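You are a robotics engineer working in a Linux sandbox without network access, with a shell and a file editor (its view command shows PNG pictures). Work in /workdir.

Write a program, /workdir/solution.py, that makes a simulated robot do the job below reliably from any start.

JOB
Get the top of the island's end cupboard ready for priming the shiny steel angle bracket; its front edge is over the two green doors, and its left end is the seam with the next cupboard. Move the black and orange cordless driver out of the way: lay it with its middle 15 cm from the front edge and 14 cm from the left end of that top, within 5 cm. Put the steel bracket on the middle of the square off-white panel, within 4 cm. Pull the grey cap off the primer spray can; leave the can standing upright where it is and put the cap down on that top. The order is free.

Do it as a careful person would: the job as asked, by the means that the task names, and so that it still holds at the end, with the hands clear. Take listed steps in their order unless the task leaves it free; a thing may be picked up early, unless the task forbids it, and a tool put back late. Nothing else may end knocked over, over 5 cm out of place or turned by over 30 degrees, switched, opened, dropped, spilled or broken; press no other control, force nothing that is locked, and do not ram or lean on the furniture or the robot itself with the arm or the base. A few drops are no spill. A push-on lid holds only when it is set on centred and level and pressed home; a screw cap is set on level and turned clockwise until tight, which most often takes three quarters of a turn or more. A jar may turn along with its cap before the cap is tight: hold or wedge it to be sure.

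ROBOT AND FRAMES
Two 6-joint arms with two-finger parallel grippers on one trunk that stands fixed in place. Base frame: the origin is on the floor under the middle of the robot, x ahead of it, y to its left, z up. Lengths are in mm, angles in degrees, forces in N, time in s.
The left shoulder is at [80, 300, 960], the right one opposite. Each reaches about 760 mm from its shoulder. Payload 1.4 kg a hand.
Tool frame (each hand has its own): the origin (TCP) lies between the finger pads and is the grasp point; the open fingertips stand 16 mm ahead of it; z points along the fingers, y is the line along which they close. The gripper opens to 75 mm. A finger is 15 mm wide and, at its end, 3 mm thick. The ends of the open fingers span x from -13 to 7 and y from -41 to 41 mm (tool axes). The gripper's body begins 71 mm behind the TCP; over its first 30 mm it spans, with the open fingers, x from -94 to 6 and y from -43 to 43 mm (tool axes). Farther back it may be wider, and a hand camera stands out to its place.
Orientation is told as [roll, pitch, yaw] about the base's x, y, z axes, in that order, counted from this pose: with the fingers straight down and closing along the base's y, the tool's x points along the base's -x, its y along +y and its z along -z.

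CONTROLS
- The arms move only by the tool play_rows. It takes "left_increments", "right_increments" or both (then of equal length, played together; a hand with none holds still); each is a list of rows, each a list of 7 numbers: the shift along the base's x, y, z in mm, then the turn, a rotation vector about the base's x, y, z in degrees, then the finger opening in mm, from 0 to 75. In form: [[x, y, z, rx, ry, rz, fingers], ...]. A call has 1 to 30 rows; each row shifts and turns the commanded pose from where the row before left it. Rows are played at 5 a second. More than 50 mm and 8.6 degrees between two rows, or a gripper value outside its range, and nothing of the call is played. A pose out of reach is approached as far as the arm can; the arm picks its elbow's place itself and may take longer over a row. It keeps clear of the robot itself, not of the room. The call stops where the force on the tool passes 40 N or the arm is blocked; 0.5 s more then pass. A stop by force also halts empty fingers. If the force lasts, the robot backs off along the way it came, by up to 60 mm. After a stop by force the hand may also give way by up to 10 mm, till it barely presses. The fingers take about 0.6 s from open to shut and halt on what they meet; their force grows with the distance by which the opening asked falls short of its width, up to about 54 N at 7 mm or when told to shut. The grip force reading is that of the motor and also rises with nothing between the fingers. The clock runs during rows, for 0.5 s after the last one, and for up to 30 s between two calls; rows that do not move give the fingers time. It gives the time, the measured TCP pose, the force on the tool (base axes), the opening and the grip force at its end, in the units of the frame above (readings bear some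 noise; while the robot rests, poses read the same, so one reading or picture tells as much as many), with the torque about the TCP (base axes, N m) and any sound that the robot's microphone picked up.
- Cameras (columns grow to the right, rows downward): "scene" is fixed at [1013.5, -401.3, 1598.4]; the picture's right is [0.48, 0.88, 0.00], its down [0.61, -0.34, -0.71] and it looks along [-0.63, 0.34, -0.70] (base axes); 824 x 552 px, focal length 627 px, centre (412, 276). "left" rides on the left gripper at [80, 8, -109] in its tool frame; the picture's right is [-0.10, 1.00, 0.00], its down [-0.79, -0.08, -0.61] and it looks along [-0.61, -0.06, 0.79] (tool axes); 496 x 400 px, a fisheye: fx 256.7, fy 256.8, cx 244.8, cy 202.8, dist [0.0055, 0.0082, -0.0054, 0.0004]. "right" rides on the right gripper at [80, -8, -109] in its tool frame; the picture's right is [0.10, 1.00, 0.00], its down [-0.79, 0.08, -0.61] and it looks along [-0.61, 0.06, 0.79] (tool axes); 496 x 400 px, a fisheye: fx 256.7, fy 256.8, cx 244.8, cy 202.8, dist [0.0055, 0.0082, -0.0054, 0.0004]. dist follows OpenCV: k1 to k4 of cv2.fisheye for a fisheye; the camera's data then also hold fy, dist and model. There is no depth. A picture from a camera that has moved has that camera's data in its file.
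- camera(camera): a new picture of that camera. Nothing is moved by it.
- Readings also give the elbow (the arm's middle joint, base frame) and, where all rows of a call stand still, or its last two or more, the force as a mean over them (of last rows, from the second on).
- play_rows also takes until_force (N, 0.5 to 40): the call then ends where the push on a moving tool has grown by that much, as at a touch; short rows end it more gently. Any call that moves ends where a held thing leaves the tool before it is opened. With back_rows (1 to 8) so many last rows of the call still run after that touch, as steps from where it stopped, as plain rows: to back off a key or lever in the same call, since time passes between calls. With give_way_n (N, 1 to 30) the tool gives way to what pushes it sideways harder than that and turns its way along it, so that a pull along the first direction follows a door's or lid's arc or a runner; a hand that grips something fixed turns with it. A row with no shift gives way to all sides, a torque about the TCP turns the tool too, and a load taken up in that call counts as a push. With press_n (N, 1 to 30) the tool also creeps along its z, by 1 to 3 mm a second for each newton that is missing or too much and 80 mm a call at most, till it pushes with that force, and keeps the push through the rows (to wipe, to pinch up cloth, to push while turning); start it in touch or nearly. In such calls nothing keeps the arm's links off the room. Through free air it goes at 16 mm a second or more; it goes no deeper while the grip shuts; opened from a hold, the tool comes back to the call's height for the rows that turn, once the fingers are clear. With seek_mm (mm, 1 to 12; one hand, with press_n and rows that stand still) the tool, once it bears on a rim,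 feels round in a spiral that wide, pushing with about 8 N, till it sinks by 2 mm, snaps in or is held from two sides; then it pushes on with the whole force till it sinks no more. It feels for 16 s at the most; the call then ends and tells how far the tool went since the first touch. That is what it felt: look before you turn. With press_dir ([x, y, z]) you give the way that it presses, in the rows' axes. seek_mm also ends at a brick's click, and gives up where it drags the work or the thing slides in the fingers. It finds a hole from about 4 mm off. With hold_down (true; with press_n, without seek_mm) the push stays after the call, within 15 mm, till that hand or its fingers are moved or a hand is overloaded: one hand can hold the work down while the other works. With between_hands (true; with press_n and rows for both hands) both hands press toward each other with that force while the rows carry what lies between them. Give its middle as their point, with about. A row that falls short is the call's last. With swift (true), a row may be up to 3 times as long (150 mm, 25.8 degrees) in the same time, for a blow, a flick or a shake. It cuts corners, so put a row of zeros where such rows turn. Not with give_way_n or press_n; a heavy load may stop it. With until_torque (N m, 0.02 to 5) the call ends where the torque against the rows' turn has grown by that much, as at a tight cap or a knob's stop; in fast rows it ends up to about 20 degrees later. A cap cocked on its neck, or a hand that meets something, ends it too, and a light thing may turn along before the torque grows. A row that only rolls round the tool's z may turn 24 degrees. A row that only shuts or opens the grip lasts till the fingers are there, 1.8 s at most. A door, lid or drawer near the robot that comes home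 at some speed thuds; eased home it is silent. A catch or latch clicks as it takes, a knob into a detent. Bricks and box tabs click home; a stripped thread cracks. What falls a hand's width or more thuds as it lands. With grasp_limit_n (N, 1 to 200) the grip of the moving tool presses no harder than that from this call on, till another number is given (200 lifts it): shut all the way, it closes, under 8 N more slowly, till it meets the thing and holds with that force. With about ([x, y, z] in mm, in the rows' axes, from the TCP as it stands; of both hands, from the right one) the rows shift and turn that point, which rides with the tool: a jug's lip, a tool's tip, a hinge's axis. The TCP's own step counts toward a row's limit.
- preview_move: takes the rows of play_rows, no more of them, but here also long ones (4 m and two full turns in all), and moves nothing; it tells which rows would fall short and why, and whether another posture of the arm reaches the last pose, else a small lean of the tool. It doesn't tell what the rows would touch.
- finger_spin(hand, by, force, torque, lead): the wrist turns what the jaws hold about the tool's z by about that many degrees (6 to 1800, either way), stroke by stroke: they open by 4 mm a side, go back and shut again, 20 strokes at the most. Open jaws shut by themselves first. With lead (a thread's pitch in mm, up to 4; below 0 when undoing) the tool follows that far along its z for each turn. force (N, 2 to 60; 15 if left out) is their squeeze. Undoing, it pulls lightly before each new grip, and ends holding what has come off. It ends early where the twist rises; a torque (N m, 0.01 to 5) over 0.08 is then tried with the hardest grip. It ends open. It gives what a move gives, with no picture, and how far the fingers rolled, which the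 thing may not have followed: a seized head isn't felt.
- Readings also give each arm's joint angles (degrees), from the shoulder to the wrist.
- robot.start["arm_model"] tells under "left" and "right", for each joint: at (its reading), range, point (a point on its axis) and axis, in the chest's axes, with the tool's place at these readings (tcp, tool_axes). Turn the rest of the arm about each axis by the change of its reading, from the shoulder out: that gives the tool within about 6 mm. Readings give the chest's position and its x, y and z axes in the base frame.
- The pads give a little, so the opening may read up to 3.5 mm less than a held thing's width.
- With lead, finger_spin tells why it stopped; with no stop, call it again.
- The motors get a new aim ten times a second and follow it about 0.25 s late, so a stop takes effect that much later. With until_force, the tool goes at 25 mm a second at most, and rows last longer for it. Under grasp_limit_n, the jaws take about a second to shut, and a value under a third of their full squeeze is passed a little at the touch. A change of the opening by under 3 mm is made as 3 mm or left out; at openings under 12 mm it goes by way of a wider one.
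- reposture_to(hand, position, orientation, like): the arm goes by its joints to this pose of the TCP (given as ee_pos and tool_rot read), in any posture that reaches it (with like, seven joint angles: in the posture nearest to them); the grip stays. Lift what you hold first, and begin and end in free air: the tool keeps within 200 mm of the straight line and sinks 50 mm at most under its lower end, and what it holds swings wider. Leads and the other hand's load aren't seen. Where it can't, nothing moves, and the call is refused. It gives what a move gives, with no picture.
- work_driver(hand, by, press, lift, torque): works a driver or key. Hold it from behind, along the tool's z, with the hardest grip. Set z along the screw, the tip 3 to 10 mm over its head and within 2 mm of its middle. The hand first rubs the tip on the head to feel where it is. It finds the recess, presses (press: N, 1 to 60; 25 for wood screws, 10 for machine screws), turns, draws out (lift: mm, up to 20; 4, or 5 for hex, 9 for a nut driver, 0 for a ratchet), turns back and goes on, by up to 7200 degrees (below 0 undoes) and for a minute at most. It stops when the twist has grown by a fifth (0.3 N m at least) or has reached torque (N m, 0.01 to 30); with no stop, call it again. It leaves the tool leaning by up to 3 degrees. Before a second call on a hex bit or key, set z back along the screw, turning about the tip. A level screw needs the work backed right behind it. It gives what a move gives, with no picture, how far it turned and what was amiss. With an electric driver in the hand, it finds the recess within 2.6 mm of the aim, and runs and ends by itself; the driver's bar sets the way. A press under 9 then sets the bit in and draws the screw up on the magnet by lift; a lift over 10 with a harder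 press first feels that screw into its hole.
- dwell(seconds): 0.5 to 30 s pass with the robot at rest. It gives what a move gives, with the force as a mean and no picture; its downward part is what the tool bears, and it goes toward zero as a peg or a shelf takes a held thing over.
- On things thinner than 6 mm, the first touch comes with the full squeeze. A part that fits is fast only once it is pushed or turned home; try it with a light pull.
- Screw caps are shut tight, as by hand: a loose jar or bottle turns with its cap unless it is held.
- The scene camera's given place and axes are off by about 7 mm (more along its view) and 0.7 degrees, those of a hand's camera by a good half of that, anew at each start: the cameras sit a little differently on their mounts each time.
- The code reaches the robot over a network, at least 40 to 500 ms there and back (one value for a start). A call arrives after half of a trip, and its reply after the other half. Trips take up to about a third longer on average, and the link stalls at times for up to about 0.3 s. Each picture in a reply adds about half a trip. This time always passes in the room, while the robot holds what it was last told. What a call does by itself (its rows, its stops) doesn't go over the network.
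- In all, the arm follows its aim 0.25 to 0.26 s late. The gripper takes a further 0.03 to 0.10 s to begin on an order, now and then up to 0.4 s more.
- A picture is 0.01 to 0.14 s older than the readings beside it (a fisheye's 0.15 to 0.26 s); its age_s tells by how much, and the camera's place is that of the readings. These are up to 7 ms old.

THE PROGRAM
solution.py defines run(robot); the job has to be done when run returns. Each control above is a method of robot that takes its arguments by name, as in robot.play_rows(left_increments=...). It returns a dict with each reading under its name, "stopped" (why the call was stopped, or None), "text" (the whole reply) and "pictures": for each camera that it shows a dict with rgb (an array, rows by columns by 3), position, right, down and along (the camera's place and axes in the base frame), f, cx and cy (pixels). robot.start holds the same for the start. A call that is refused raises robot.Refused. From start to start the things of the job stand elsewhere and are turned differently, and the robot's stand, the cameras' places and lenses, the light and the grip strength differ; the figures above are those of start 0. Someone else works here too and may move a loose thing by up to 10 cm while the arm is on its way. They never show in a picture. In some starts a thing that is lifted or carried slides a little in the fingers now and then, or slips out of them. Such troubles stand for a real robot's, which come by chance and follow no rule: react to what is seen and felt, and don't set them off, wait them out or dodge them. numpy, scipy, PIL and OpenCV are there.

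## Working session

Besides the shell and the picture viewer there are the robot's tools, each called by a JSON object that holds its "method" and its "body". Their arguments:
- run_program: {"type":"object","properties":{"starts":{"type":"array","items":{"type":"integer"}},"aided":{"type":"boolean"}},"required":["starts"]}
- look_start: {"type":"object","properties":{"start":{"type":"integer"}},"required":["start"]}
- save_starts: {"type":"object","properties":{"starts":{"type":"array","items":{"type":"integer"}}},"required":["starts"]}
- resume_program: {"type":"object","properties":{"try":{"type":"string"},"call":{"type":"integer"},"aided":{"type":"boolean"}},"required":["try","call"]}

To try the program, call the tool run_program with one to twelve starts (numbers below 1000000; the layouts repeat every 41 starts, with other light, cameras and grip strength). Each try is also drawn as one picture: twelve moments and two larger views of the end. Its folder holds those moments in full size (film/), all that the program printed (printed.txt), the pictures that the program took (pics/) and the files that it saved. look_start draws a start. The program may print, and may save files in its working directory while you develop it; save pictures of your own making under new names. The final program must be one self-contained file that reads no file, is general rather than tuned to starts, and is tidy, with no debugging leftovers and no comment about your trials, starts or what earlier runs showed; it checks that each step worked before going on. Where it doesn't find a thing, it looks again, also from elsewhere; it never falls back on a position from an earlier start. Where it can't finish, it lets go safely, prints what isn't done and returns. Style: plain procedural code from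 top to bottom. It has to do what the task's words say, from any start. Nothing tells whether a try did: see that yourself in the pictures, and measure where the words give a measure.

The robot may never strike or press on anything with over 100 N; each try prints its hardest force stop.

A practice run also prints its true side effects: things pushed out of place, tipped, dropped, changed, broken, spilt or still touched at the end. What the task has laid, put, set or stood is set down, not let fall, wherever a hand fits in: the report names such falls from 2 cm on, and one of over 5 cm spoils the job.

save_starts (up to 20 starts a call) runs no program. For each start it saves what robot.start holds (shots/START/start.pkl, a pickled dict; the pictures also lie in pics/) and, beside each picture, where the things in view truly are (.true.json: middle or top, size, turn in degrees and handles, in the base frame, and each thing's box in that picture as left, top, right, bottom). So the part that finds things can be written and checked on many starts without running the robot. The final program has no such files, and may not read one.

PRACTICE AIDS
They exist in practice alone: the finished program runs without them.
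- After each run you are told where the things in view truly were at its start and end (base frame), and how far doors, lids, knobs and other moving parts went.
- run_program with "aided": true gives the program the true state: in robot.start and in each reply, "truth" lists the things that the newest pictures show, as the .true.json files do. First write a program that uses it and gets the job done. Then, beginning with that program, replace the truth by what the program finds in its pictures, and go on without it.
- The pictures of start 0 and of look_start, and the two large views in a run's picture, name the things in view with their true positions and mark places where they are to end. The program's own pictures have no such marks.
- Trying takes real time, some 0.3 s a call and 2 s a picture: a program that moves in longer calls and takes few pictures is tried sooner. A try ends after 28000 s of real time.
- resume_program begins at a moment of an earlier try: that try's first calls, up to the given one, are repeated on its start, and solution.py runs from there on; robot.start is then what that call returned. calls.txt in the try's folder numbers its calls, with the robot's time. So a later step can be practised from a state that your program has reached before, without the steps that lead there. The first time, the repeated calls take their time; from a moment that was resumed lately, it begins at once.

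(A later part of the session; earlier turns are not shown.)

{"method": "run_program", "body": {"starts": [1,2,3,4]}}

```text
start 1: the program ran to its end; ended at 549 s after 202 calls; force stops 0; side effects: none; picture: runs/008_start1/film.png
truly, at the start (base frame, mm): cordless driver middle [389.0, 55.0, 903.0], turned -18.0 degrees; island end cupboard top top [450.0, -43.0, 870.0], turned -90.0 degrees; steel bracket middle [356.0, -211.0, 895.0], turned 92.0 degrees; primed panel middle [526.0, -293.0, 879.0], turned 98.0 degrees; spray can middle [577.0, -41.0, 959.0], turned -82.0 degrees; tool battery middle [437.0, 163.0, 908.0], turned -18.0 degrees; battery one release catch middle [491.0, 143.0, 907.0], turned to -0.0 degrees (shut 0.0, open 12.0); cordless driver trigger middle [413.0, 37.0, 902.0], slid to -0.0 (shut 0.0, open 9.0); cordless driver direction switch middle [329.0, -24.0, 899.0], slid to 0.0 (shut 0.0, open 14.0); cordless driver chuck middle [462.0, -28.0, 900.0], turned to 0.0 degrees (shut 0.0, open 360.0); lid middle [577.0, -41.0, 1043.0], turned -82.0 degrees
truly, at the end (base frame, mm): cordless driver middle [434.0, 222.0, 903.0], turned -14.0 degrees; island end cupboard top top [450.0, -43.0, 870.0], turned -90.0 degrees; steel bracket middle [536.0, -292.0, 913.0], turned 95.0 degrees; primed panel middle [526.0, -293.0, 879.0], turned 98.0 degrees; spray can middle [579.0, -26.0, 959.0], turned -80.0 degrees; tool battery middle [476.0, 332.0, 908.0], turned -14.0 degrees; battery one release catch middle [531.0, 316.0, 907.0], turned to -0.0 degrees (shut 0.0, open 12.0); cordless driver trigger middle [459.0, 205.0, 902.0], slid to -0.0 (shut 0.0, open 9.0); cordless driver direction switch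 middle [380.0, 139.0, 899.0], slid to 0.0 (shut 0.0, open 14.0); cordless driver chuck middle [512.0, 143.0, 900.0], turned to 0.1 degrees (shut 0.0, open 360.0)
truly, parts that move: battery one release catch turns from 0 (shut) to 12 (open) degrees: -0 at the start, -0 to -0 on the way, -0 at the end; cordless driver trigger slides from 0 (shut) to 9 (open) mm: -0 at the start, -0 to -0 on the way, -0 at the end; cordless driver direction switch slides from 0 (shut) to 14 (open) mm: 0 at the start, 0 to 0 on the way, 0 at the end; cordless driver chuck turns from 0 (shut) to 360 (open) degrees: 0 at the start, -0.1 to 0.3 on the way, 0.1 at the end; island inner door turns from 0 (shut) to 100 (open) degrees: 0 at the start, 0 to 0 on the way, 0 at the end; island end door turns from 0 (shut) to 100 (open) degrees: 0 at the start, 0 to 0 on the way, 0 at the end
.0, 870.0, 0.0], 'can': [586.0, -61.0, 870.0, -0.0], 'panel': [529.0, -294.0, 870.0, 8.0], 'driver': [436.0, 223.0, 870.0, -15.0], 'bracket': [575.0, 17.0, 870.0, 109.0]} missing []
[516.0| 98] route left [ 294.1  321.9 1106.1   -3.1   -0.1   61.6] [ 259.6  381.  1083.    13.4   -0.    63.3] [ 225.  440. 1060.   30.    0.   65.] {}
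[520.6| 98]    l 15 [ 226.   437.  1063.9   29.6    0.1   65.1] miss [ 1.  -3.   3.9 -0.4  0.1  0.1] F [ 0.5 -1.6  1.3] w 74.9 ['stops so far: 1']
[520.6| 99] TAKE right bracket [ 58.5   0.   32.  -90.    0.   50. ]
[520.6| 99] route right [ 313.  -274.9 1035.   -12.9   -0.2   60.3] [ 402.6 -112.7 1014.7    3.3   -0.1   55.1] [492.3  49.6 994.4  19.5   0.   50. ] {}
[528.7| 99]    r 30 [493.4  48.  999.7  18.7   0.5  49.8] miss [ 1.1 -1.6  5.3 -0.8  0.5 -0.2] F [-0.7 -1.   0.5] w 50.0 ['stops so far: 1']
      low scene look 67 can [615.4 -67.3 870.   -0.   -0.    0. ] 0.31
      MOVED 67 ['can']
bracket: no longer at its place: can
[528.7| 99] route right [ 403.9 -114.7 1019.8    2.5    0.3   54.9] [ 314.5 -277.3 1039.9  -13.8    0.2   59.9] [ 225. -440. 1060.  -30.   -0.   65.] {}
[537.5| 99]    r 30 [ 225.7 -438.5 1054.9  -29.    -0.4   65.4] miss [ 0.7  1.5 -5.1  1.  -0.4  0.4] F [-0.   2.4 -2.8] w 50.0 ['stops so far: 1']
      low scene look 68 can [614.5 -64.9 870.   -0.    0.    0. ] 0.30
      low scene look 68 can [581.5 -22.8 870.   -0.    0.   -0. ] 0.44
[537.5|102] survey 68 scene {'top': [302.0, 374.0, 870.0, 0.0], 'can': [586.0, -61.0, 870.0, -0.0], 'panel': [529.0, -294.0, 870.0, 8.0], 'driver': [436.0, 223.0, 870.0, -15.0], 'bracket': [575.0, 18.0, 870.0, 110.0]} missing ['can']
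[537.5|102] route left [ 260.5  378.1 1085.6   13.1    0.1   63.5] [ 295.3  319.  1107.8   -3.5    0.    61.7] [ 330.  260. 1130.  -20.    0.   60.] {}
[544.5|102]    l 15 [ 329.3  261.8 1127.5  -19.7   -0.2   59.9] miss [-0.7  1.8 -2.5  0.3 -0.2 -0.1] F [-1.8  0.5 -3. ] w 74.9 ['stops so far: 1']
[544.5|102] survey 69 left {'top': [302.0, 374.0, 870.0, 0.0], 'can': [590.0, -62.0, 870.0, -0.0], 'panel': [529.0, -294.0, 870.0, 8.0], 'driver': [436.0, 223.0, 870.0, -15.0], 'bracket': [575.0, 18.0, 870.0, 110.0]} missing []
[544.5|102] route left [ 294.5  321.2 1105.    -3.1   -0.1   61.6] [ 259.8  380.6 1082.5   13.4   -0.1   63.3] [ 225.  440. 1060.   30.    0.   65.] {}
[549.2|102]    l 15 [ 224.1  438.8 1063.    29.4    0.3   64.9] miss [-0.9 -1.2  3.  -0.6  0.3 -0.1] F [ 0.7 -0.   2.8] w 74.9 ['stops so far: 1']
not done: cap, bracket

start 2: the program ran to its end; ended at 548 s after 243 calls; force stops 0; side effects: none; picture: runs/008_start2/film.png
truly, at the start (base frame, mm): cordless driver middle [389.0, 105.0, 903.0], turned -18.0 degrees; island end cupboard top top [450.0, 7.0, 870.0], turned -90.0 degrees; steel bracket middle [343.0, -102.0, 895.0], turned 102.0 degrees; primed panel middle [513.0, -225.0, 879.0], turned -169.0 degrees; spray can middle [522.0, -49.0, 959.0], turned 89.0 degrees; tool battery middle [437.0, 213.0, 908.0], turned -18.0 degrees; battery one release catch middle [491.0, 193.0, 907.0], turned to -0.0 degrees (shut 0.0, open 12.0); cordless driver trigger middle [413.0, 87.0, 902.0], slid to -0.0 (shut 0.0, open 9.0); cordless driver direction switch middle [329.0, 26.0, 899.0], slid to 0.0 (shut 0.0, open 14.0); cordless driver chuck middle [462.0, 22.0, 900.0], turned to 0.0 degrees (shut 0.0, open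 360.0); lid middle [522.0, -49.0, 1043.0], turned 89.0 degrees
truly, at the end (base frame, mm): cordless driver middle [438.0, 265.0, 903.0], turned -13.0 degrees; island end cupboard top top [450.0, 7.0, 870.0], turned -90.0 degrees; steel bracket middle [521.0, -221.0, 913.0], turned 101.0 degrees; primed panel middle [513.0, -226.0, 879.0], turned -169.0 degrees; spray can middle [519.0, -83.0, 959.0], turned 79.0 degrees; tool battery middle [476.0, 377.0, 908.0], turned -13.0 degrees; cordless driver direction switch middle [386.0, 181.0, 899.0], slid to 0.0 (shut 0.0, open 14.0); cordless driver trigger middle [464.0, 249.0, 902.0], slid to -0.0 (shut 0.0, open 9.0); battery one release catch middle [532.0, 362.0, 907.0], turned to -0.0 degrees (shut 0.0, open 12.0); cordless driver chuck middle [519.0, 188.0, 900.0], turned to -0.4 degrees (shut 0.0, open 360.0)
truly, parts that move: battery one release catch turns from 0 (shut) to 12 (open) degrees: -0 at the start, -0 to -0 on the way, -0 at the end; cordless driver trigger slides from 0 (shut) to 9 (open) mm: -0 at the start, -0 to -0 on the way, -0 at the end; cordless driver direction switch slides from 0 (shut) to 14 (open) mm: 0 at the start, 0 to 0 on the way, 0 at the end; cordless driver chuck turns from 0 (shut) to 360 (open) degrees: 0 at the start, -0.4 to 0 on the way, -0.4 at the end; island inner door turns from 0 (shut) to 100 (open) degrees: 0 at the start, 0 to 0 on the way, 0 at the end; island end door turns from 0 (shut) to 100 (open) degrees: 0 at the start, 0 to 0 on the way, 0 at the end
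.     7. ] {}
[521.4| 91]    l 36 [ 556.6  -64.2 1012.4  -79.4    0.9    6.5] miss [ 2.4  7.3  9.1  0.6  0.9 -0.5] F [-7.4  4.3  0.8] w 75.0 ['stops so far: 4']
[522.8| 91]    l 2 [ 554.5  -74.3 1010.1  -80.4    0.8    6.1] miss [ 0.3 -2.8  6.8 -0.4  0.8 -0.9] F [-4.1  3.   1.9] w 75.0 ['stops so far: 4']
      low scene look 74 can [ 568.7 -155.2  870.     0.    -0.    -0. ] 0.19
      low scene look 74 bracket [ 517.9 -217.8  888.   101.2    0.    -0. ] 0.65
      MOVED 74 ['can']
cap: no longer at its place: can
[522.8| 92] route left [ 444.7   97.1 1026.7  -43.6    0.5   25.7] [ 334.8  268.6 1043.4   -6.8    0.3   45.4] [ 225.  440. 1060.   30.    0.   65.] {}
[533.0| 92]    l 36 [ 221.9  438.6 1039.4   31.7   -0.9   66.6] miss [ -3.1  -1.4 -20.6   1.7  -0.9   1.6] F [-0.7 -2.9 -4.4] w 75.0 ['stops so far: 4']
[534.7| 92]    l 3 [ 225.1  440.3 1060.1   30.1   -0.4   64.9] miss [ 0.1  0.3  0.1  0.1 -0.4 -0.1] F [-1.8 -1.6 -4.2] w 75.0 ['stops so far: 4']
      low scene look 75 can [ 555.8 -153.3  870.     0.    -0.    -0. ] 0.21
      low scene look 75 can [515.6 -76.9 870.   -0.    0.   -0. ] 0.40
[534.7| 95] survey 75 scene {'top': [302.0, 430.0, 870.0, 0.0], 'can': [573.0, -178.0, 870.0, 0.0], 'panel': [511.0, -221.0, 870.0, 11.0], 'driver': [436.0, 268.0, 870.0, 347.0], 'bracket': [518.0, -217.0, 888.0, 101.0]} missing ['can']
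[534.7| 95] route left [ 260.1  380.2 1083.4   13.4   -0.2   63.3] [ 295.   320.1 1106.7   -3.3   -0.1   61.6] [ 330.  260. 1130.  -20.    0.   60.] {}
[541.7| 95]    l 15 [ 329.9  259.7 1132.1  -19.4    0.4   59.9] miss [-0.1 -0.3  2.1  0.6  0.4 -0.1] F [-3.2  0.8 -5. ] w 75.0 ['stops so far: 4']
      low scene look 76 can [ 578.  -156.6  866.1    0.    -1.4    2.4] 0.62
      low scene look 76 can [579.9 419.2 914.8   0.    4.4  -8.6] 0.53
      low scene look 76 can [ 582.8 -164.4  874.7    0.    -2.6    1.9] 0.63
      low scene look 76 can [ 573.6 -158.2  863.5    0.    -1.8    3.6] 0.60
[541.7| 97] survey 76 left {'top': [302.0, 430.0, 870.0, 0.0], 'can': [579.0, -158.0, 870.0, -0.0], 'panel': [511.0, -221.0, 870.0, 11.0], 'driver': [436.0, 268.0, 870.0, 347.0], 'bracket': [518.0, -217.0, 888.0, 101.0]} missing []
[541.7| 97] route left [ 294.9  319.8 1108.1   -3.     0.3   61.6] [ 260.   379.9 1084.    13.5    0.1   63.3] [ 225.  440. 1060.   30.    0.   65.] {}
[547.8| 97]    l 15 [ 223.3  439.2 1061.8   29.3   -0.4   65.1] miss [-1.7 -0.8  1.8 -0.7 -0.4  0.1] F [0.7 0.5 1.2] w 75.0 ['stops so far: 4']
not done: cap

start 3: the program ran to its end; ended at 464 s after 177 calls; force stops 0; side effects: none; picture: runs/008_start3/film.png
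truly, at the start (base frame, mm): cordless driver middle [389.0, 105.0, 903.0], turned -18.0 degrees; island end cupboard top top [450.0, 7.0, 870.0], turned -90.0 degrees; steel bracket middle [343.0, -187.0, 895.0], turned 75.0 degrees; primed panel middle [502.0, -180.0, 879.0], turned -176.0 degrees; spray can middle [570.0, 11.0, 959.0], turned 161.0 degrees; tool battery middle [437.0, 213.0, 908.0], turned -18.0 degrees; battery one release catch middle [491.0, 193.0, 907.0], turned to -0.0 degrees (shut 0.0, open 12.0); cordless driver trigger middle [413.0, 87.0, 902.0], slid to -0.0 (shut 0.0, open 9.0); cordless driver direction switch middle [329.0, 26.0, 899.0], slid to 0.0 (shut 0.0, open 14.0); cordless driver chuck middle [462.0, 22.0, 900.0], turned to 0.0 degrees (shut 0.0, open 360.0); lid middle [570.0, 11.0, 1043.0], turned 161.0 degrees
truly, at the end (base frame, mm): cordless driver middle [438.0, 274.0, 903.0], turned -13.0 degrees; island end cupboard top top [450.0, 7.0, 870.0], turned -90.0 degrees; steel bracket middle [506.0, -212.0, 913.0], turned 78.0 degrees; primed panel middle [498.0, -215.0, 879.0], turned 180.0 degrees; spray can middle [572.0, 4.0, 959.0], turned 160.0 degrees; tool battery middle [478.0, 385.0, 908.0], turned -13.0 degrees; cordless driver direction switch middle [385.0, 190.0, 899.0], slid to 0.0 (shut 0.0, open 14.0); cordless driver trigger middle [464.0, 257.0, 902.0], slid to -0.0 (shut 0.0, open 9.0); battery one release catch middle [533.0, 369.0, 907.0], turned to -0.0 degrees (shut 0.0, open 12.0); cordless driver chuck middle [518.0, 196.0, 900.0], turned to 0.3 degrees (shut 0.0, open 360.0)
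truly, parts that move: battery one release catch turns from 0 (shut) to 12 (open) degrees: -0 at the start, -0 to -0 on the way, -0 at the end; cordless driver trigger slides from 0 (shut) to 9 (open) mm: -0 at the start, -0 to -0 on the way, -0 at the end; cordless driver direction switch slides from 0 (shut) to 14 (open) mm: 0 at the start, 0 to 0 on the way, 0 at the end; cordless driver chuck turns from 0 (shut) to 360 (open) degrees: 0 at the start, 0 to 0.3 on the way, 0.3 at the end; island inner door turns from 0 (shut) to 100 (open) degrees: 0 at the start, 0 to 0 on the way, 0 at the end; island end door turns from 0 (shut) to 100 (open) degrees: 0 at the start, 0 to 0 on the way, 0 at the end
31.6| 93] route right [ 295.  -321.8 1105.1    2.9    0.1   61.6] [ 260.  -380.9 1082.5  -13.5    0.    63.3] [ 225. -440. 1060.  -30.   -0.   65.] {}
[437.2| 93]    r 15 [ 225.3 -438.2 1061.3  -29.3    0.2   65. ] miss [ 0.3  1.8  1.3  0.7  0.2 -0. ] F [0.6 0.3 1.5] w 75.0 ['stops so far: 1']
[437.2| 93] route left [ 288.3  334.1 1086.6    2.9   -0.1   61.9] [ 354.1  232.  1113.3  -23.5   -0.    58.4] [ 420.  130. 1140.  -50.    0.   55.] {'reach': 26}
[443.0| 93]    l 24 [ 421.1  132.5 1139.8  -49.3    0.1   54.3] miss [ 1.1  2.5 -0.2  0.7  0.1 -0.7] F [-3.4  1.3 -3.8] w 75.0 ['stops so far: 1']
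      low scene look 60 can [528.    8.3 845.5  -0.    2.5  10.8] 0.59
      low scene look 60 can [601.3 237.8 866.4   0.    2.6  -2.2] 0.41
      low scene look 60 can [525.1  10.2 843.5  -0.    2.9  11.7] 0.58
      low scene look 60 can [525.2  10.1 843.6  -0.    2.8  11.7] 0.58
      low scene look 60 can [ 568.8 -414.8  866.8    0.    -0.7   -6.8] 0.41
[443.0| 95] survey 60 left {'top': [304.0, 426.0, 870.0, 0.0], 'can': [527.0, 3.0, 870.0, -0.0], 'panel': [497.0, -215.0, 870.0, -1.0], 'driver': [438.0, 273.0, 870.0, -14.0], 'bracket': [505.0, -213.0, 888.0, 77.0]} missing ['can']
[443.0| 95] route left [ 355.7  235.  1113.2  -22.9    0.1   57.9] [ 290.4  337.5 1086.6    3.6    0.    61.4] [ 225.  440. 1060.   30.    0.   65.] {}
[450.6| 95]    l 24 [ 223.9  436.5 1061.2   29.6   -0.    65.2] miss [-1.1 -3.5  1.2 -0.4 -0.   0.2] F [ 0.3 -1.3  1.6] w 75.0 ['stops so far: 1']
[450.6| 95] route right [ 290.1 -335.5 1087.4   -2.9    0.1   61.7] [ 355.1 -232.8 1113.7   23.5    0.1   58.4] [ 420. -130. 1140.   50.   -0.   55.] {'reach': 26}
[456.4| 95]    r 24 [ 419.5 -134.3 1139.8   49.4    0.    54.9] miss [-0.5 -4.3 -0.2 -0.6  0.  -0.1] F [-5.1 -2.  -6.3] w 75.0 ['stops so far: 1']
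      low scene look 61 can [503.7 186.1 879.9   0.   -3.8   0.3] 0.33
      low scene look 61 can [ 373.3 -233.6  911.6    0.    -0.     3.8] 0.56
[456.4| 97] survey 61 right {'top': [304.0, 426.0, 870.0, 0.0], 'can': [528.0, 5.0, 870.0, -0.0], 'panel': [497.0, -215.0, 870.0, -1.0], 'driver': [438.0, 273.0, 870.0, -14.0], 'bracket': [505.0, -213.0, 888.0, 77.0]} missing []
[456.4| 97] route right [ 354.7 -236.2 1113.2   22.9    0.    58.3] [ 289.8 -338.1 1086.6   -3.5    0.    61.6] [ 225. -440. 1060.  -30.   -0.   65.] {}
[464.0| 97]    r 24 [ 226.5 -435.9 1062.7  -29.4    0.1   64.9] miss [ 1.5  4.1  2.7  0.6  0.1 -0.1] F [-0.6  1.7 -0.6] w 75.0 ['stops so far: 1']
not done: cap

start 4: the program ran to its end; ended at 473 s after 195 calls; force stops 0; side effects: none; picture: runs/008_start4/film.png
truly, at the start (base frame, mm): cordless driver middle [389.0, 55.0, 903.0], turned -18.0 degrees; island end cupboard top top [450.0, -43.0, 870.0], turned -90.0 degrees; steel bracket middle [350.0, -200.0, 895.0], turned -90.0 degrees; primed panel middle [517.0, -274.0, 879.0], turned 91.0 degrees; spray can middle [527.0, -120.0, 959.0], turned -85.0 degrees; tool battery middle [437.0, 163.0, 908.0], turned -18.0 degrees; battery one release catch middle [491.0, 143.0, 907.0], turned to -0.0 degrees (shut 0.0, open 12.0); cordless driver trigger middle [413.0, 37.0, 902.0], slid to -0.0 (shut 0.0, open 9.0); cordless driver direction switch middle [329.0, -24.0, 899.0], slid to 0.0 (shut 0.0, open 14.0); cordless driver chuck middle [462.0, -28.0, 900.0], turned to 0.0 degrees (shut 0.0, open 360.0)
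truly, at the end (base frame, mm): cordless driver middle [438.0, 222.0, 903.0], turned -13.0 degrees; island end cupboard top top [450.0, -43.0, 870.0], turned -90.0 degrees; steel bracket middle [523.0, -276.0, 913.0], turned -89.0 degrees; primed panel middle [517.0, -275.0, 879.0], turned 91.0 degrees; spray can middle [531.0, -141.0, 959.0], turned -87.0 degrees; tool battery middle [476.0, 333.0, 908.0], turned -13.0 degrees; cordless driver trigger middle [464.0, 206.0, 902.0], slid to -0.0 (shut 0.0, open 9.0); cordless driver direction switch middle [385.0, 138.0, 899.0], slid to 0.0 (shut 0.0, open 14.0); lid middle [401.0, -90.0, 895.0], turned -141.0 degrees; cordless driver chuck middle [518.0, 145.0, 900.0], turned to 0.4 degrees (shut 0.0, open 360.0)
truly, parts that move: battery one release catch turns from 0 (shut) to 12 (open) degrees: -0 at the start, -0 to -0 on the way, -0 at the end; cordless driver trigger slides from 0 (shut) to 9 (open) mm: -0 at the start, -0 to -0 on the way, -0 at the end; cordless driver direction switch slides from 0 (shut) to 14 (open) mm: 0 at the start, 0 to 0 on the way, 0 at the end; cordless driver chuck turns from 0 (shut) to 360 (open) degrees: 0 at the start, 0 to 0.4 on the way, 0.4 at the end; island inner door turns from 0 (shut) to 100 (open) degrees: 0 at the start, 0 to 0 on the way, 0 at the end; island end door turns from 0 (shut) to 100 (open) degrees: 0 at the start, 0 to 0 on the way, 0 at the end
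  1.7] w 65.1 ['stops so far: 2']
[438.8| 85]    r 2 [395.  -90.7 910.5  17.3   0.1  31. ] miss [ 0.4  0.6 -1.  -0.   0.   0.1] F [ 0.3 -0.6  2.3] w 65.1 ['stops so far: 2']
[440.4| 85]    r 2 [395.4 -90.7 904.1  17.3   0.1  31. ] miss [ 0.8  0.6 -7.4 -0.   0.   0.1] F [ 0.4 -0.6  2.4] w 65.1 ['stops so far: 2']
[442.1| 85]    r 2 [397.2 -89.4 902.2  17.3   0.4  30. ] miss [ 2.6  1.9 -9.3  0.   0.3 -0.9] F [-0.1 -0.5  3.9] w 65.1 ['stops so far: 2']
[443.7| 85]    r 2 [399.4 -88.  902.4  17.1   0.8  28.9] miss [ 4.8  3.3 -9.1 -0.2  0.7 -2. ] F [-3.6 -2.1  7.9] w 65.1 ['stops so far: 2']
[445.5| 85]    r 3 [398.7 -88.2 902.8  17.1   0.6  29.3] miss [  4.1   3.1 -26.6  -0.1   0.5  -1.6] F [ 0.8 -0.4 -2.6] w 65.1 ['stops so far: 2']
[446.9| 85]    r 1 [398.7 -88.2 902.8  17.1   0.6  29.4] miss [ 0.  -0.   0.  -0.   0.   0.1] F [ 0.4 -0.1 -1.4] w 65.1 ['stops so far: 2']
[448.6| 85]    r 1 [396.9 -90.2 899.7  17.    0.2  30.4] miss [-1.8 -2.  -3.1 -0.1 -0.4  1. ] F [-0.5 -0.3 -1.4] w 75.1 ['stops so far: 2']
[451.8| 85]    r 10 [ 325.6 -110.2  954.2   17.5    0.1   30.8] miss [-1.3  1.6 -0.5  0.4 -0.1  0.4] F [ 2.8  0.2 -0.9] w 75.1 ['stops so far: 2']
[451.8| 85] route right [ 292.1 -220.1  989.5    1.6    0.1   42.2] [ 258.5 -330.1 1024.7  -14.2    0.    53.6] [ 225. -440. 1060.  -30.   -0.   65.] {}
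[457.2| 85]    r 21 [ 222.9 -442.1 1057.6  -30.5   -0.2   64.9] miss [-2.1 -2.1 -2.4 -0.5 -0.2 -0.1] F [-0.6  2.6 -3.8] w 75.1 ['stops so far: 2']
[458.9| 85]    l 1 [ 530.4 -142.6  980.7 -100.8    3.1    4.6] miss [-0.6  0.9 -2.2 -0.1 -0.6  0.2] F [-0.2 -0.4  0. ] w 75.1 ['stops so far: 2']
[461.9| 85]    l 9 [ 546.   -61.3  986.5 -100.5    2.1    5.2] miss [  0.1  -2.  -13.1   0.3  -1.1   0.6] F [ 5.7 -2.2 -1.1] w 75.1 ['stops so far: 2']
[461.9| 85] route left [ 530.6  -45.9 1024.   -90.4    4.9   15.5] [ 366.   209.9 1049.2  -26.2    2.3   42. ] [ 225.  440. 1060.   30.    0.   65.] {'top': 24}
[472.6| 85]    l 40 [ 224.1  441.5 1067.3   29.2    0.6   64.8] miss [-0.9  1.5  7.3 -0.8  0.6 -0.2] F [-0.7 -1.8 -2.5] w 75.1 ['stops so far: 2']
      low scene look 60 cap [278.5 261.8 870.   -0.   -0.    0. ] 0.43
      low scene look 60 cap [ 593.4 -291.   888.     0.    -0.    -0. ] 0.40
[472.6| 89] survey 60 scene {'top': [306.0, 378.0, 870.0, 0.0], 'panel': [518.0, -272.0, 870.0, 1.0], 'driver': [439.0, 222.0, 870.0, -13.0], 'bracket': [523.0, -271.0, 888.0, 92.0], 'open can': [531.0, -142.0, 870.0, 0.0], 'cap': [402.0, -89.0, 870.0, 0.0]} missing []
all done
```

```bash
cd /workdir && cat > dev/log.sh <<'EOF'
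#!/bin/bash
# log.sh run start [from-regex] [lines]
d=$(ls -d /workdir/runs/$(printf %03d $1)_start$2); sed -e 's/  */ /g' -e "s/\['stops so far: [0-9]*'\]//" -e 's/\[ /[/g' $d/printed.txt | if [ -n "$3" ]; then grep -A${4:-30} -m1 -E "$3"; else cat; fi | cut -c1-${W:-230}
EOF
chmod +x dev/log.sh; for s in 1 2 3 4; do echo == $s; dev/log.sh 8 $s | grep -E "^(cap|driver|bracket):|TAKE|plan|heard" | cut -c1-200 | head -14; done
```

```text
== 1
[24.3| 19] TAKE left driver [-2.5 34. 31. -90. 4. 82. ]
[93.2| 28] plan right [-2.5 -3. 108.8 50. 0. 12. ] left [-0.2 0.9 176.3 -80. 0. 18. ]
[93.2| 28] TAKE right can [-2.5 -3. 108.8 50. 0. 12. ]
[118.4| 34] TAKE left can [-0.2 0.9 176.3 -80. 0. 18. ]
cap: a move was stopped: stopped in row 6 (right hand): the arm was blocked; the commanded pose is now the measured one
[159.5| 37] l 1 [535.7 -48.3 1190.7 -89.1 18.1 5.2] miss [-0.2 -0.3 -0.1 0. 0. 0. ] F [3.4 -1. 2.1] w 74.9 ['heard: thud', 'stops so far: 1']
[162.4| 37] l 9 [535.7 32.8 1199.9 -89. 16.9 5.6] miss [3.7 -3.5 -10.1 0.1 -1.2 0.4] F [-2.4 -0.8 -3.7] w 74.9 ['heard: thud', 'stops so far: 1']
[196.6| 41] plan left [-0. 3.9 108.8 -90. 0. 12. ] right [-0.3 -0.8 176.4 70. 0. 26. ]
[196.6| 41] TAKE left can [-0. 3.9 108.8 -90. 0. 12. ]
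cap: no longer at its place: can
[228.6| 46] TAKE right bracket [-58.5 0. 32. -90. 0. 50. ]
bracket: no longer at its place: can
[249.6| 51] TAKE right bracket [-58.5 0. 32. -90. 0. 50. ]
bracket: no longer at its place: can
== 2
[24.0| 19] TAKE left driver [-2.5 34. 31. -90. 4. 82. ]
[86.5| 35] plan left [-2.6 3. 108.5 -50. 0. 7. ] right [-0.3 -0.7 176.7 70. 0. 42. ]
[86.5| 35] TAKE left can [-2.6 3. 108.5 -50. 0. 7. ]
[119.5| 40] TAKE right can [-0.3 -0.7 176.7 70. 0. 42. ]
cap: a move was stopped: stopped in row 6 (left hand): the arm was blocked; the commanded pose is now the measured one
[178.3| 46] plan left [-2.6 3. 108.5 -50. 0. 7. ] right [-0.3 -0.7 176.7 70. 0. 42. ]
[178.3| 46] TAKE left can [-2.6 3. 108.5 -50. 0. 7. ]
[204.4| 50] TAKE right can [-0.3 -0.7 176.7 70. 0. 42. ]
cap: a move was stopped: stopped in row 6 (left hand): the arm was blocked; the commanded pose is now the measured one
[263.5| 57] TAKE right bracket [-58.5 0. 32. -90. 0. 50. ]
[317.5| 67] plan left [-2. 3.4 108.5 -60. 0. 7. ] right [-0.3 -0.7 176.7 70. 0. 42. ]
[317.5| 67] TAKE left can [-2. 3.4 108.5 -60. 0. 7. ]
[346.3| 72] TAKE right can [-0.3 -0.7 176.7 70. 0. 42. ]
cap: a move was stopped: stopped in row 6 (left hand): the arm was blocked; the commanded pose is now the measured one
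== 3
[24.5| 20] TAKE left driver [-2.5 34. 31. -90. 4. 82. ]
[86.1| 29] plan right [-0. -3.9 108.8 90. 0. 12. ] left [-0.2 0.9 176.3 -80. 0. 18. ]
[86.1| 29] TAKE right can [-0. -3.9 108.8 90. 0. 12. ]
cap: the right hand does not see the can where it should be
[117.2| 34] plan right [-0. -3.9 108.8 90. 0. 12. ] left [-0.2 0.9 176.3 -80. 0. 18. ]
[117.2| 34] TAKE right can [-0. -3.9 108.8 90. 0. 12. ]
cap: the right hand does not see the can where it should be
[148.2| 41] TAKE right bracket [-58.5 0. 32. -90. 0. 50. ]
[198.3| 52] plan left [-3.4 2. 108.5 -30. 0. 7. ] right [-0.2 -0.9 176.3 80. 0. 18. ]
[198.3| 52] TAKE left can [-3.4 2. 108.5 -30. 0. 7. ]
[222.9| 56] TAKE right can [-0.2 -0.9 176.3 80. 0. 18. ]
cap: a move was stopped: stopped in row 6 (left hand): the arm was blocked; the commanded pose is now the measured one
[331.1| 70] plan left [-3. 2.6 108.5 -40. 0. 7. ] right [-0.2 -0.9 176.4 80. 0. 26. ]
[331.1| 70] TAKE left can [-3. 2.6 108.5 -40. 0. 7. ]
== 4
[26.2| 20] TAKE left driver [-2.5 34. 31. -90. 4. 82. ]
[96.9| 37] plan left [-2. 3.4 108.5 -60. 0. 7. ] right [-0.3 -0.8 176.6 70. 0. 34. ]
[96.9| 37] TAKE left can [-2. 3.4 108.5 -60. 0. 7. ]
[134.2| 43] TAKE right can [-0.3 -0.8 176.6 70. 0. 34. ]
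cap: a move was stopped: stopped in row 6 (left hand): the arm was blocked; the commanded pose is now the measured one
[197.9| 51] plan left [-2. 3.4 108.5 -60. 0. 7. ] right [-0.3 -0.8 176.6 70. 0. 34. ]
[197.9| 51] TAKE left can [-2. 3.4 108.5 -60. 0. 7. ]
[229.3| 57] TAKE right can [-0.3 -0.8 176.6 70. 0. 34. ]
cap: a move was stopped: stopped in row 6 (left hand): the arm was blocked; the commanded pose is now the measured one
[291.9| 65] TAKE right bracket [-58.5 0. 32. -90. 0. 50. ]
[348.0| 73] plan left [0.7 3.9 108.5 -100. 0. 7. ] right [-0.3 -0.8 176.6 70. 0. 34. ]
[348.0| 73] TAKE left can [0.7 3.9 108.5 -100. 0. 7. ]
[381.1| 79] TAKE right can [-0.3 -0.8 176.6 70. 0. 34. ]
[418.9| 82] l 4 [531.3 -144.1 977.2 -100.7 2.8 3.8] miss [10.6 -13.6 109.9 -3.9 13.4 -7.6] F [-2.4 1.7 16.1] w 65.6 ['heard: pop', 'stops so far: 2']
```

```bash
cd /workdir && W=190 dev/log.sh 8 1 "TAKE left can" 32; echo; W=190 dev/log.sh 8 2 "TAKE right can" 27;  echo; dev/log.sh 8 4 | grep -B17 -A3 -m1 "heard: pop" | cut -c1-170
```

```text
[118.4| 34] TAKE left can [-0.2 0.9 176.3 -80. 0. 18. ]
[118.4| 34] route left [338.2 314.4 1073.5 -6.8 0.2 49.6] [449.9 187.4 1082.1 -43.4 0.1 33.8] [561.5 60.4 1090.8 -80. 0. 18. ] {}
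[126.9| 34] l 33 [559.4 64.7 1095.8 -79.1 0.3 18.1] miss [-2.1 4.3 5. 0.9 0.3 0.1] F [-7.3 0.7 -3.6] w 75.0 
 hand look 20 can [574.7 -35.2 868.1 -1.8 2.4 2.4] [-4.3 3.7 -1.9 -1.8 2.4 2.4] 0.74
[131.0| 35] l 7 [563.6 24.8 1067.2 -82.2 2.4 15. ] miss [-2.6 0.7 3.7 -0.5 0.3 -0.3] F [-2.9 1. 0.4] w 75.0 
 hand look 22 can [575. -33.4 866.8 -2.2 4.4 3.5] [0.3 1.8 -1.2 -0.4 2. 1.2] 0.72
[134.6| 36] l 4 [571.6 -1.2 1055.3 -82.6 3.1 12.9] miss [1.1 -0.8 1.6 -0.5 0.2 -0.2] F [-0.4 0.8 1.9] w 75.0 
 hand look 24 can [578.2 -38.6 869.5 -2.4 2.8 2.8] [3.2 -5.2 2.7 -0.2 -1.6 -0.7] 0.67
[138.4| 37] l 5 [581.9 -32.5 1045.1 -81.6 2.8 14.6] miss [3.8 5.2 -0.7 0.8 0.4 -0.2] F [-8.5 4.1 -1.7] w 74.9 
[139.8| 37] l 1 [582.1 -34.8 1045.2 -81.6 2.6 14.9] miss [4. 2.9 -0.6 0.7 0.2 -0. ] F [-8.1 4.6 -1.8] w 74.9 
[141.1| 37] l 1 [581.7 -35.3 1045.7 -82. 3.1 15. ] miss [3.6 2.4 -0.1 0.4 0.7 0.1] F [-7.2 4.8 -2.3] w 74.8 
[142.4| 37] l 1 [581.9 -35.9 1045.6 -81.9 2.9 14.7] miss [3.8 1.8 -0.2 0.5 0.5 -0.1] F [7.5 1.5 3.4] w 74.8 
[143.9| 37] l 1 [579.3 -37.6 1044.9 -82.2 2.3 14.8] miss [-2.6 -1.7 -0.7 -0.3 -0.6 0.1] F [-6.1 5. 0.5] w 65.0 
[145.8| 37] l 4 [579. -37.7 1046.1 -82.2 2.5 14.8] miss [2.1 1.1 -20. 0.8 -2. 1.7] F [6.8 1.2 0.3] w 65.0 
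[145.8| 37] r 4 [584.1 -34.6 980.5 49.6 -4.6 11.8] miss [3. 1.8 16.7 0.2 -1.1 -2.1] F [-6.1 -3.2 4.6] w 65.0 
[147.7| 37] l 4 [579.3 -37.5 1047.3 -82.1 2.8 15.1] miss [5.5 2.1 -39.9 1.8 -3.9 3.6] F [0.2 2.6 -4. ] w 65.0 
[147.7| 37] r 4 [584.3 -33.9 980.1 49.6 -4.5 11.5] miss [6.9 4.4 33.6 0.3 -2.1 -4.5] F [-4.9 -3.7 6. ] w 65.0 
[149.6| 37] l 4 [579.3 -36.9 1048.8 -82. 3.3 15.7] miss [9.5 3.2 -59.4 2.7 -5.6 5.8] F [-2.9 3.3 -9.1] w 65.0 
[149.6| 37] r 4 [584.8 -32.6 979.8 49.9 -4.2 10.6] miss [11.6 7.8 50.3 0.7 -3.1 -7.5] F [-5.5 -2.4 7.9] w 65.0 
[151.6| 37] l 4 [578.9 -35.3 1049.8 -82.1 3.9 16.3] miss [13.9 4.9 -79.3 3.4 -7.4 7.9] F [-3.7 3.3 -11. ] w 65.0 
[151.6| 37] r 4 [584.7 -30.6 979.5 50.2 -4. 9.9] miss [16.3 12.1 66.8 1.3 -3.9 -10.2] F [-4.3 -2. 9.9] w 65.0 
[153.5| 37] l 4 [578.6 -34.5 1051. -81.9 4.2 16.2] miss [19.1 5.5 -98.7 4.2 -9.5 9.3] F [-4. 3.3 -14.8] w 65.0 
[153.5| 37] r 4 [584.4 -29.3 979.3 50.5 -4. 9.7] miss [21.2 16. 83.2 1.8 -5. -12.6] F [-5.4 -2.4 11.4] w 65.0 
[155.6| 37] l 4 [578.8 -33.2 1051.7 -81.9 4.4 16.5] miss [25.6 6.2 -118.4 4.9 -11.6 11. ] F [7.8 -0.1 -12.6] w 65.0 
[155.6| 37] r 4 [584.6 -28. 978.4 50.4 -3.9 8.9] miss [27.3 19.9 98.5 1.9 -6. -15.6] F [-5.9 -2.4 12.6] w 65.0 
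 ! play a move was stopped: stopped in row 6 (right hand): the arm was blocked; the commanded pose is now the measured one
cap: a move was stopped: stopped in row 6 (right hand): the arm was blocked; the commanded pose is now the measured one
[159.5| 37] l 1 [535.7 -48.3 1190.7 -89.1 18.1 5.2] miss [-0.2 -0.3 -0.1 0. 0. 0. ] F [3.4 -1. 2.1] w 74.9 ['heard: thud', 'stops so far: 1']
[162.4| 37] l 9 [535.7 32.8 1199.9 -89. 16.9 5.6] miss [3.7 -3.5 -10.1 0.1 -1.2 0.4] F [-2.4 -0.8 -3.7] w 74.9 ['heard: thud', 'stops so far: 1']
[163.9| 37] r 1 [586. -22.5 981.8 50.6 -5.1 7. ] miss [0.2 0. -0.1 -0.1 -0.1 0.1] F [0.3 -0.2 0.1] w 75.0 
[167.1| 37] r 10 [532.8 -86.3 995.9 50.1 -4.7 8.1] miss [1. 0.8 -8.2 -0.5 0.5 1. ] F [5.1 2.1 -0.8] w 75.0 
[167.1| 37] route left [432.2 168.7 1153.6 -49.3 11.4 25.4] [328.6 304.3 1106.8 -9.6 5.7 45.2] [225. 440. 1060. 30. 0. 65.] {}
[176.1| 37] l 36 [222.8 442.7 1068.8 29.3 0.5 64.4] miss [-2.2 2.7 8.8 -0.7 0.5 -0.6] F [0.1 -1.6 -1.8] w 74.9 

[119.5| 40] TAKE right can [-0.3 -0.7 176.7 70. 0. 42. ]
[119.5| 40] route right [313.8 -332.3 1083. 3.5 0.1 57.6] [402.9 -225.4 1106. 36.7 0.1 49.8] [491.9 -118.5 1128.9 70. 0. 42. ] {'reach': -5}
[126.0| 40] r 27 [492.9 -122.1 1130.8 69.3 -0.8 41.3] miss [1. -3.6 1.9 -0.7 -0.8 -0.7] F [-5.3 -0.5 -4.5] w 75.0 
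 hand look 20 can [521. -51.2 866.7 -1.9 -1.7 2.6] [2.1 -6.7 -3.3 -1.9 -1.7 2.6] 0.92
[130.0| 41] r 7 [504.4 -91.9 1078.9 68.8 -0.4 40.2] miss [0.9 2.7 -5.9 0.8 1.4 0.8] F [7.7 0.8 3.7] w 75.0 
[131.5| 41] r 2 [503.9 -94.1 1084.9 68.1 -2. 39.5] miss [0.4 0.5 0.1 0.1 -0.2 0. ] F [4.6 0.4 2.2] w 75.0 
 hand look 22 can [522.6 -48.6 868.9 -2.2 -1.8 2.9] [1.6 2.6 2.2 -0.3 -0.1 0.3] 0.88
[134.8| 42] r 4 [509.6 -74.1 1079.8 67.6 -3. 38.4] miss [-3.2 -1.4 11.5 -0.2 -1. -0.9] F [1.7 -0.6 2.7] w 75.0 
[136.3| 42] r 2 [512.4 -73.1 1067.8 67.6 -2.2 39.1] miss [-0.4 -0.4 -0.5 -0.1 -0.2 -0.1] F [-2.2 -1.1 0.5] w 75.0 
 hand look 24 can [523.3 -47.5 869.5 -2.3 -2.1 3. ] [0.7 1.1 0.6 -0.1 -0.4 0.1] 0.86
[140.0| 43] r 5 [522.5 -48.2 1047.3 67.9 -2. 39.1] miss [-0.5 0. 1.1 0.3 -0. 0.2] F [-1.9 -1.3 0.1] w 75.0 
[141.5| 43] r 1 [522.4 -47.8 1047.2 67.8 -1.8 38.9] miss [-0.1 0.4 -0.1 -0.1 0.2 -0.2] F [-3.3 -1.6 1.4] w 65.0 
[143.3| 43] l 4 [511.1 -54.1 1003.4 -49. -0.3 -1.1] miss [2.7 -1.3 17.1 -0. 0.7 -2.5] F [-2.8 1.8 3.3] w 65.1 
[143.3| 43] r 4 [522.7 -47.6 1048. 67.8 -1.9 38.9] miss [0.4 -2.6 -15.7 -0.6 1.1 2.1] F [-7.5 -3. -4.3] w 65.0 
[145.2| 43] l 4 [511.2 -55. 1003.2 -49.2 -0.5 -1.6] miss [5.7 -3.9 34.9 -0.3 1.4 -5.5] F [-1.8 1.2 4.2] w 65.1 
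[145.2| 43] r 4 [523. -48.5 1049.1 67.7 -2.1 38.9] miss [1.4 -6. -31.3 -1.3 2.2 4.3] F [4.6 0.2 -0.2] w 65.0 
[147.1| 43] l 4 [510.9 -55.9 1002.1 -49.2 -0.6 -1.9] miss [8.9 -7. 51.5 -0.4 2.1 -8.2] F [-1.7 1.8 7.3] w 65.1 
[147.1| 43] r 4 [523.1 -48.6 1050. 67.6 -2.3 38.8] miss [2.8 -8.4 -47.2 -1.9 3.3 6.3] F [-3.6 -1.3 -8.3] w 65.0 
[148.9| 43] l 4 [510.7 -57.2 1001.5 -49.6 -1.1 -2.6] miss [12.6 -10.7 68.4 -1. 2.4 -11.3] F [-2.8 1.8 9.1] w 65.1 
[148.9| 43] r 4 [522.2 -50.9 1051.1 67.5 -2.3 39.3] miss [3.8 -12.7 -63. -2.4 4.6 8.9] F [0.3 -0.2 -8.6] w 65.0 
[150.8| 43] l 4 [510. -58.4 1001. -49.7 -1.3 -3.2] miss [16.4 -14.7 85.2 -1.3 3. -14.4] F [-1.7 0.6 10.1] w 65.1 
[150.8| 43] r 4 [521.8 -52. 1052.1 67.6 -2.5 39.5] miss [5.9 -15.6 -78.9 -2.9 5.8 11.1] F [-4.3 -1.5 -15.1] w 65.0 
[152.7| 43] l 4 [509.4 -59.1 999.9 -49.8 -1.5 -3.8] miss [20.8 -18.6 101.1 -1.6 3.6 -17.4] F [-0.7 -0.2 11.8] w 65.1 
[152.7| 43] r 4 [521.5 -52.1 1052.5 67.7 -2.7 39.5] miss [8.7 -17.2 -95.4 -3.2 7. 13.1] F [4.7 1.6 -11.9] w 65.0 
 ! play a move was stopped: stopped in row 6 (left hand): the arm was blocked; the commanded pose is now the measured one
cap: a move was stopped: stopped in row 6 (left hand): the arm was blocked; the commanded pose is now the measured one
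[156.4| 43] r 1 [520.9 -53.6 1048.8 67.7 -2.6 40.3] miss [0.1 -0.1 -0.1 -0. 0.1 -0.1] F [1. 0.2 -0.4] w 75.0 
[159.5| 43] r 10 [495.5 -109.6 1112. 67.4 -2.4 40.4] miss [1.5 3. -3.8 -0.3 0.2 0.1] F [-1.7 0.4 -3.4] w 75.0 

[397.5| 81] r 4 [519.1 -165.3 1068.5 71.3 -0.5 29.6] miss [-1.5 0. 3.9 0.2 -0.2 -0.5] F [4.6 -1. 2.7] w 75.1 
[398.9| 81] r 1 [519. -165.8 1066.6 71.2 -0.5 29.9] miss [-1.6 -0.5 2. 0.1 -0.2 -0.2] F [-4.2 -0.1 -2.7] w 75.1 
 hand look 58 can [530.3 -139.2 871.6 2. -3. 0.9] [0.3 -1.4 2.5 0.8 0.6 -0.6] 0.78
[403.2| 82] r 5 [528.9 -139.3 1049.2 72. -0.1 30.9] miss [-1.1 0.7 1.1 0. -0.1 0. ] F [-3.6 -1.1 -1.3] w 75.1 
[404.8| 82] r 1 [530.8 -139.8 1049.4 72. -0.1 31.1] miss [1.9 -0.5 0.2 0. -0.1 0.2] F [-1.6 -0.6 0.5] w 65.1 
[406.8| 82] l 4 [529.9 -140.6 981.8 -100.7 3.1 4.9] miss [0. -0.5 15.9 -0.6 1.9 -0.8] F [-9.6 5.9 2. ] w 65.6 
[406.8| 82] r 4 [530.8 -140. 1049.9 72. -0.2 31. ] miss [0.9 -3.7 -15.2 -1. 1.3 2. ] F [-5.7 -0.1 -5.6] w 65.1 
[408.8| 82] l 4 [530.4 -140.9 980.7 -100.7 3.1 4.8] miss [1. -1.8 31.3 -1. 3.9 -1.7] F [-6.1 4.1 4.6] w 65.6 
[408.8| 82] r 4 [530.8 -139.8 1050.6 72. -0.3 30.9] miss [2.4 -6.9 -30.2 -1.8 2.7 3.9] F [-1.3 0.2 -5.8] w 65.1 
[410.9| 82] l 4 [530.5 -142.2 980.2 -101. 3.1 4.5] miss [2. -4.3 47.4 -1.8 5.9 -2.9] F [-7.7 4.9 6.4] w 65.6 
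[410.9| 82] r 4 [530.5 -140.5 1051.6 71.9 -0.5 30.9] miss [4.2 -10.8 -45. -2.8 4. 5.8] F [-6.4 0.2 -12.5] w 65.1 
[412.9| 82] l 4 [530.2 -142.9 979.6 -100.9 3.2 4.2] miss [3. -6.4 63.2 -2.3 7.9 -4.1] F [3.9 -1. 10.5] w 65.6 
[412.9| 82] r 4 [530.4 -140.9 1052.2 72.1 -0.6 30.9] miss [6.9 -14.2 -60.2 -3.5 5.5 7.7] F [-1.8 0.6 -12.7] w 65.1 
[414.9| 82] l 4 [530.8 -143.3 978.6 -101.1 3.2 4. ] miss [5.3 -8.6 78.7 -3. 9.9 -5.3] F [-4.3 2.9 11.3] w 65.6 
[414.9| 82] r 4 [530. -141.7 1053.1 72.2 -0.9 30.9] miss [10. -17.9 -75.1 -4.2 6.8 9.5] F [5.6 -0.7 -12.4] w 65.1 
[416.9| 82] l 4 [530.3 -143.4 978.1 -101.1 3.2 4. ] miss [7. -10.6 94.5 -3.6 11.8 -6.3] F [-2.6 2.1 13.4] w 65.6 
[416.9| 82] r 4 [529.7 -141.5 1053.7 72.3 -1. 30.9] miss [13.7 -20.4 -90.2 -5.1 8.4 11.3] F [5.4 -0.1 -14.2] w 65.1 
[418.9| 82] l 4 [531.3 -144.1 977.2 -100.7 2.8 3.8] miss [10.6 -13.6 109.9 -3.9 13.4 -7.6] F [-2.4 1.7 16.1] w 65.6 ['heard: pop', 'stops so far: 2']
[418.9| 82] r 4 [510.4 -119.5 1159.1 77.5 -11.7 18.5] miss [-0.9 -0.9 -0.4 -0.7 -0.7 0.6] F [-2.9 -0.7 -0.1] w 65.1 ['heard: pop', 'stops so far: 2']
[424.4| 82] l 21 [530.8 -143.6 983. -100.9 3.9 4.3] miss [0.9 -2.8 0.5 -0.3 0.7 -0.5] F [2.6 -1.6 0. ] w 65.3 
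[424.4| 83] LAY right cap [-1. -3.3 32.4 72. -0.1 31.1] [396. -92. 870. -54.4] 78
```

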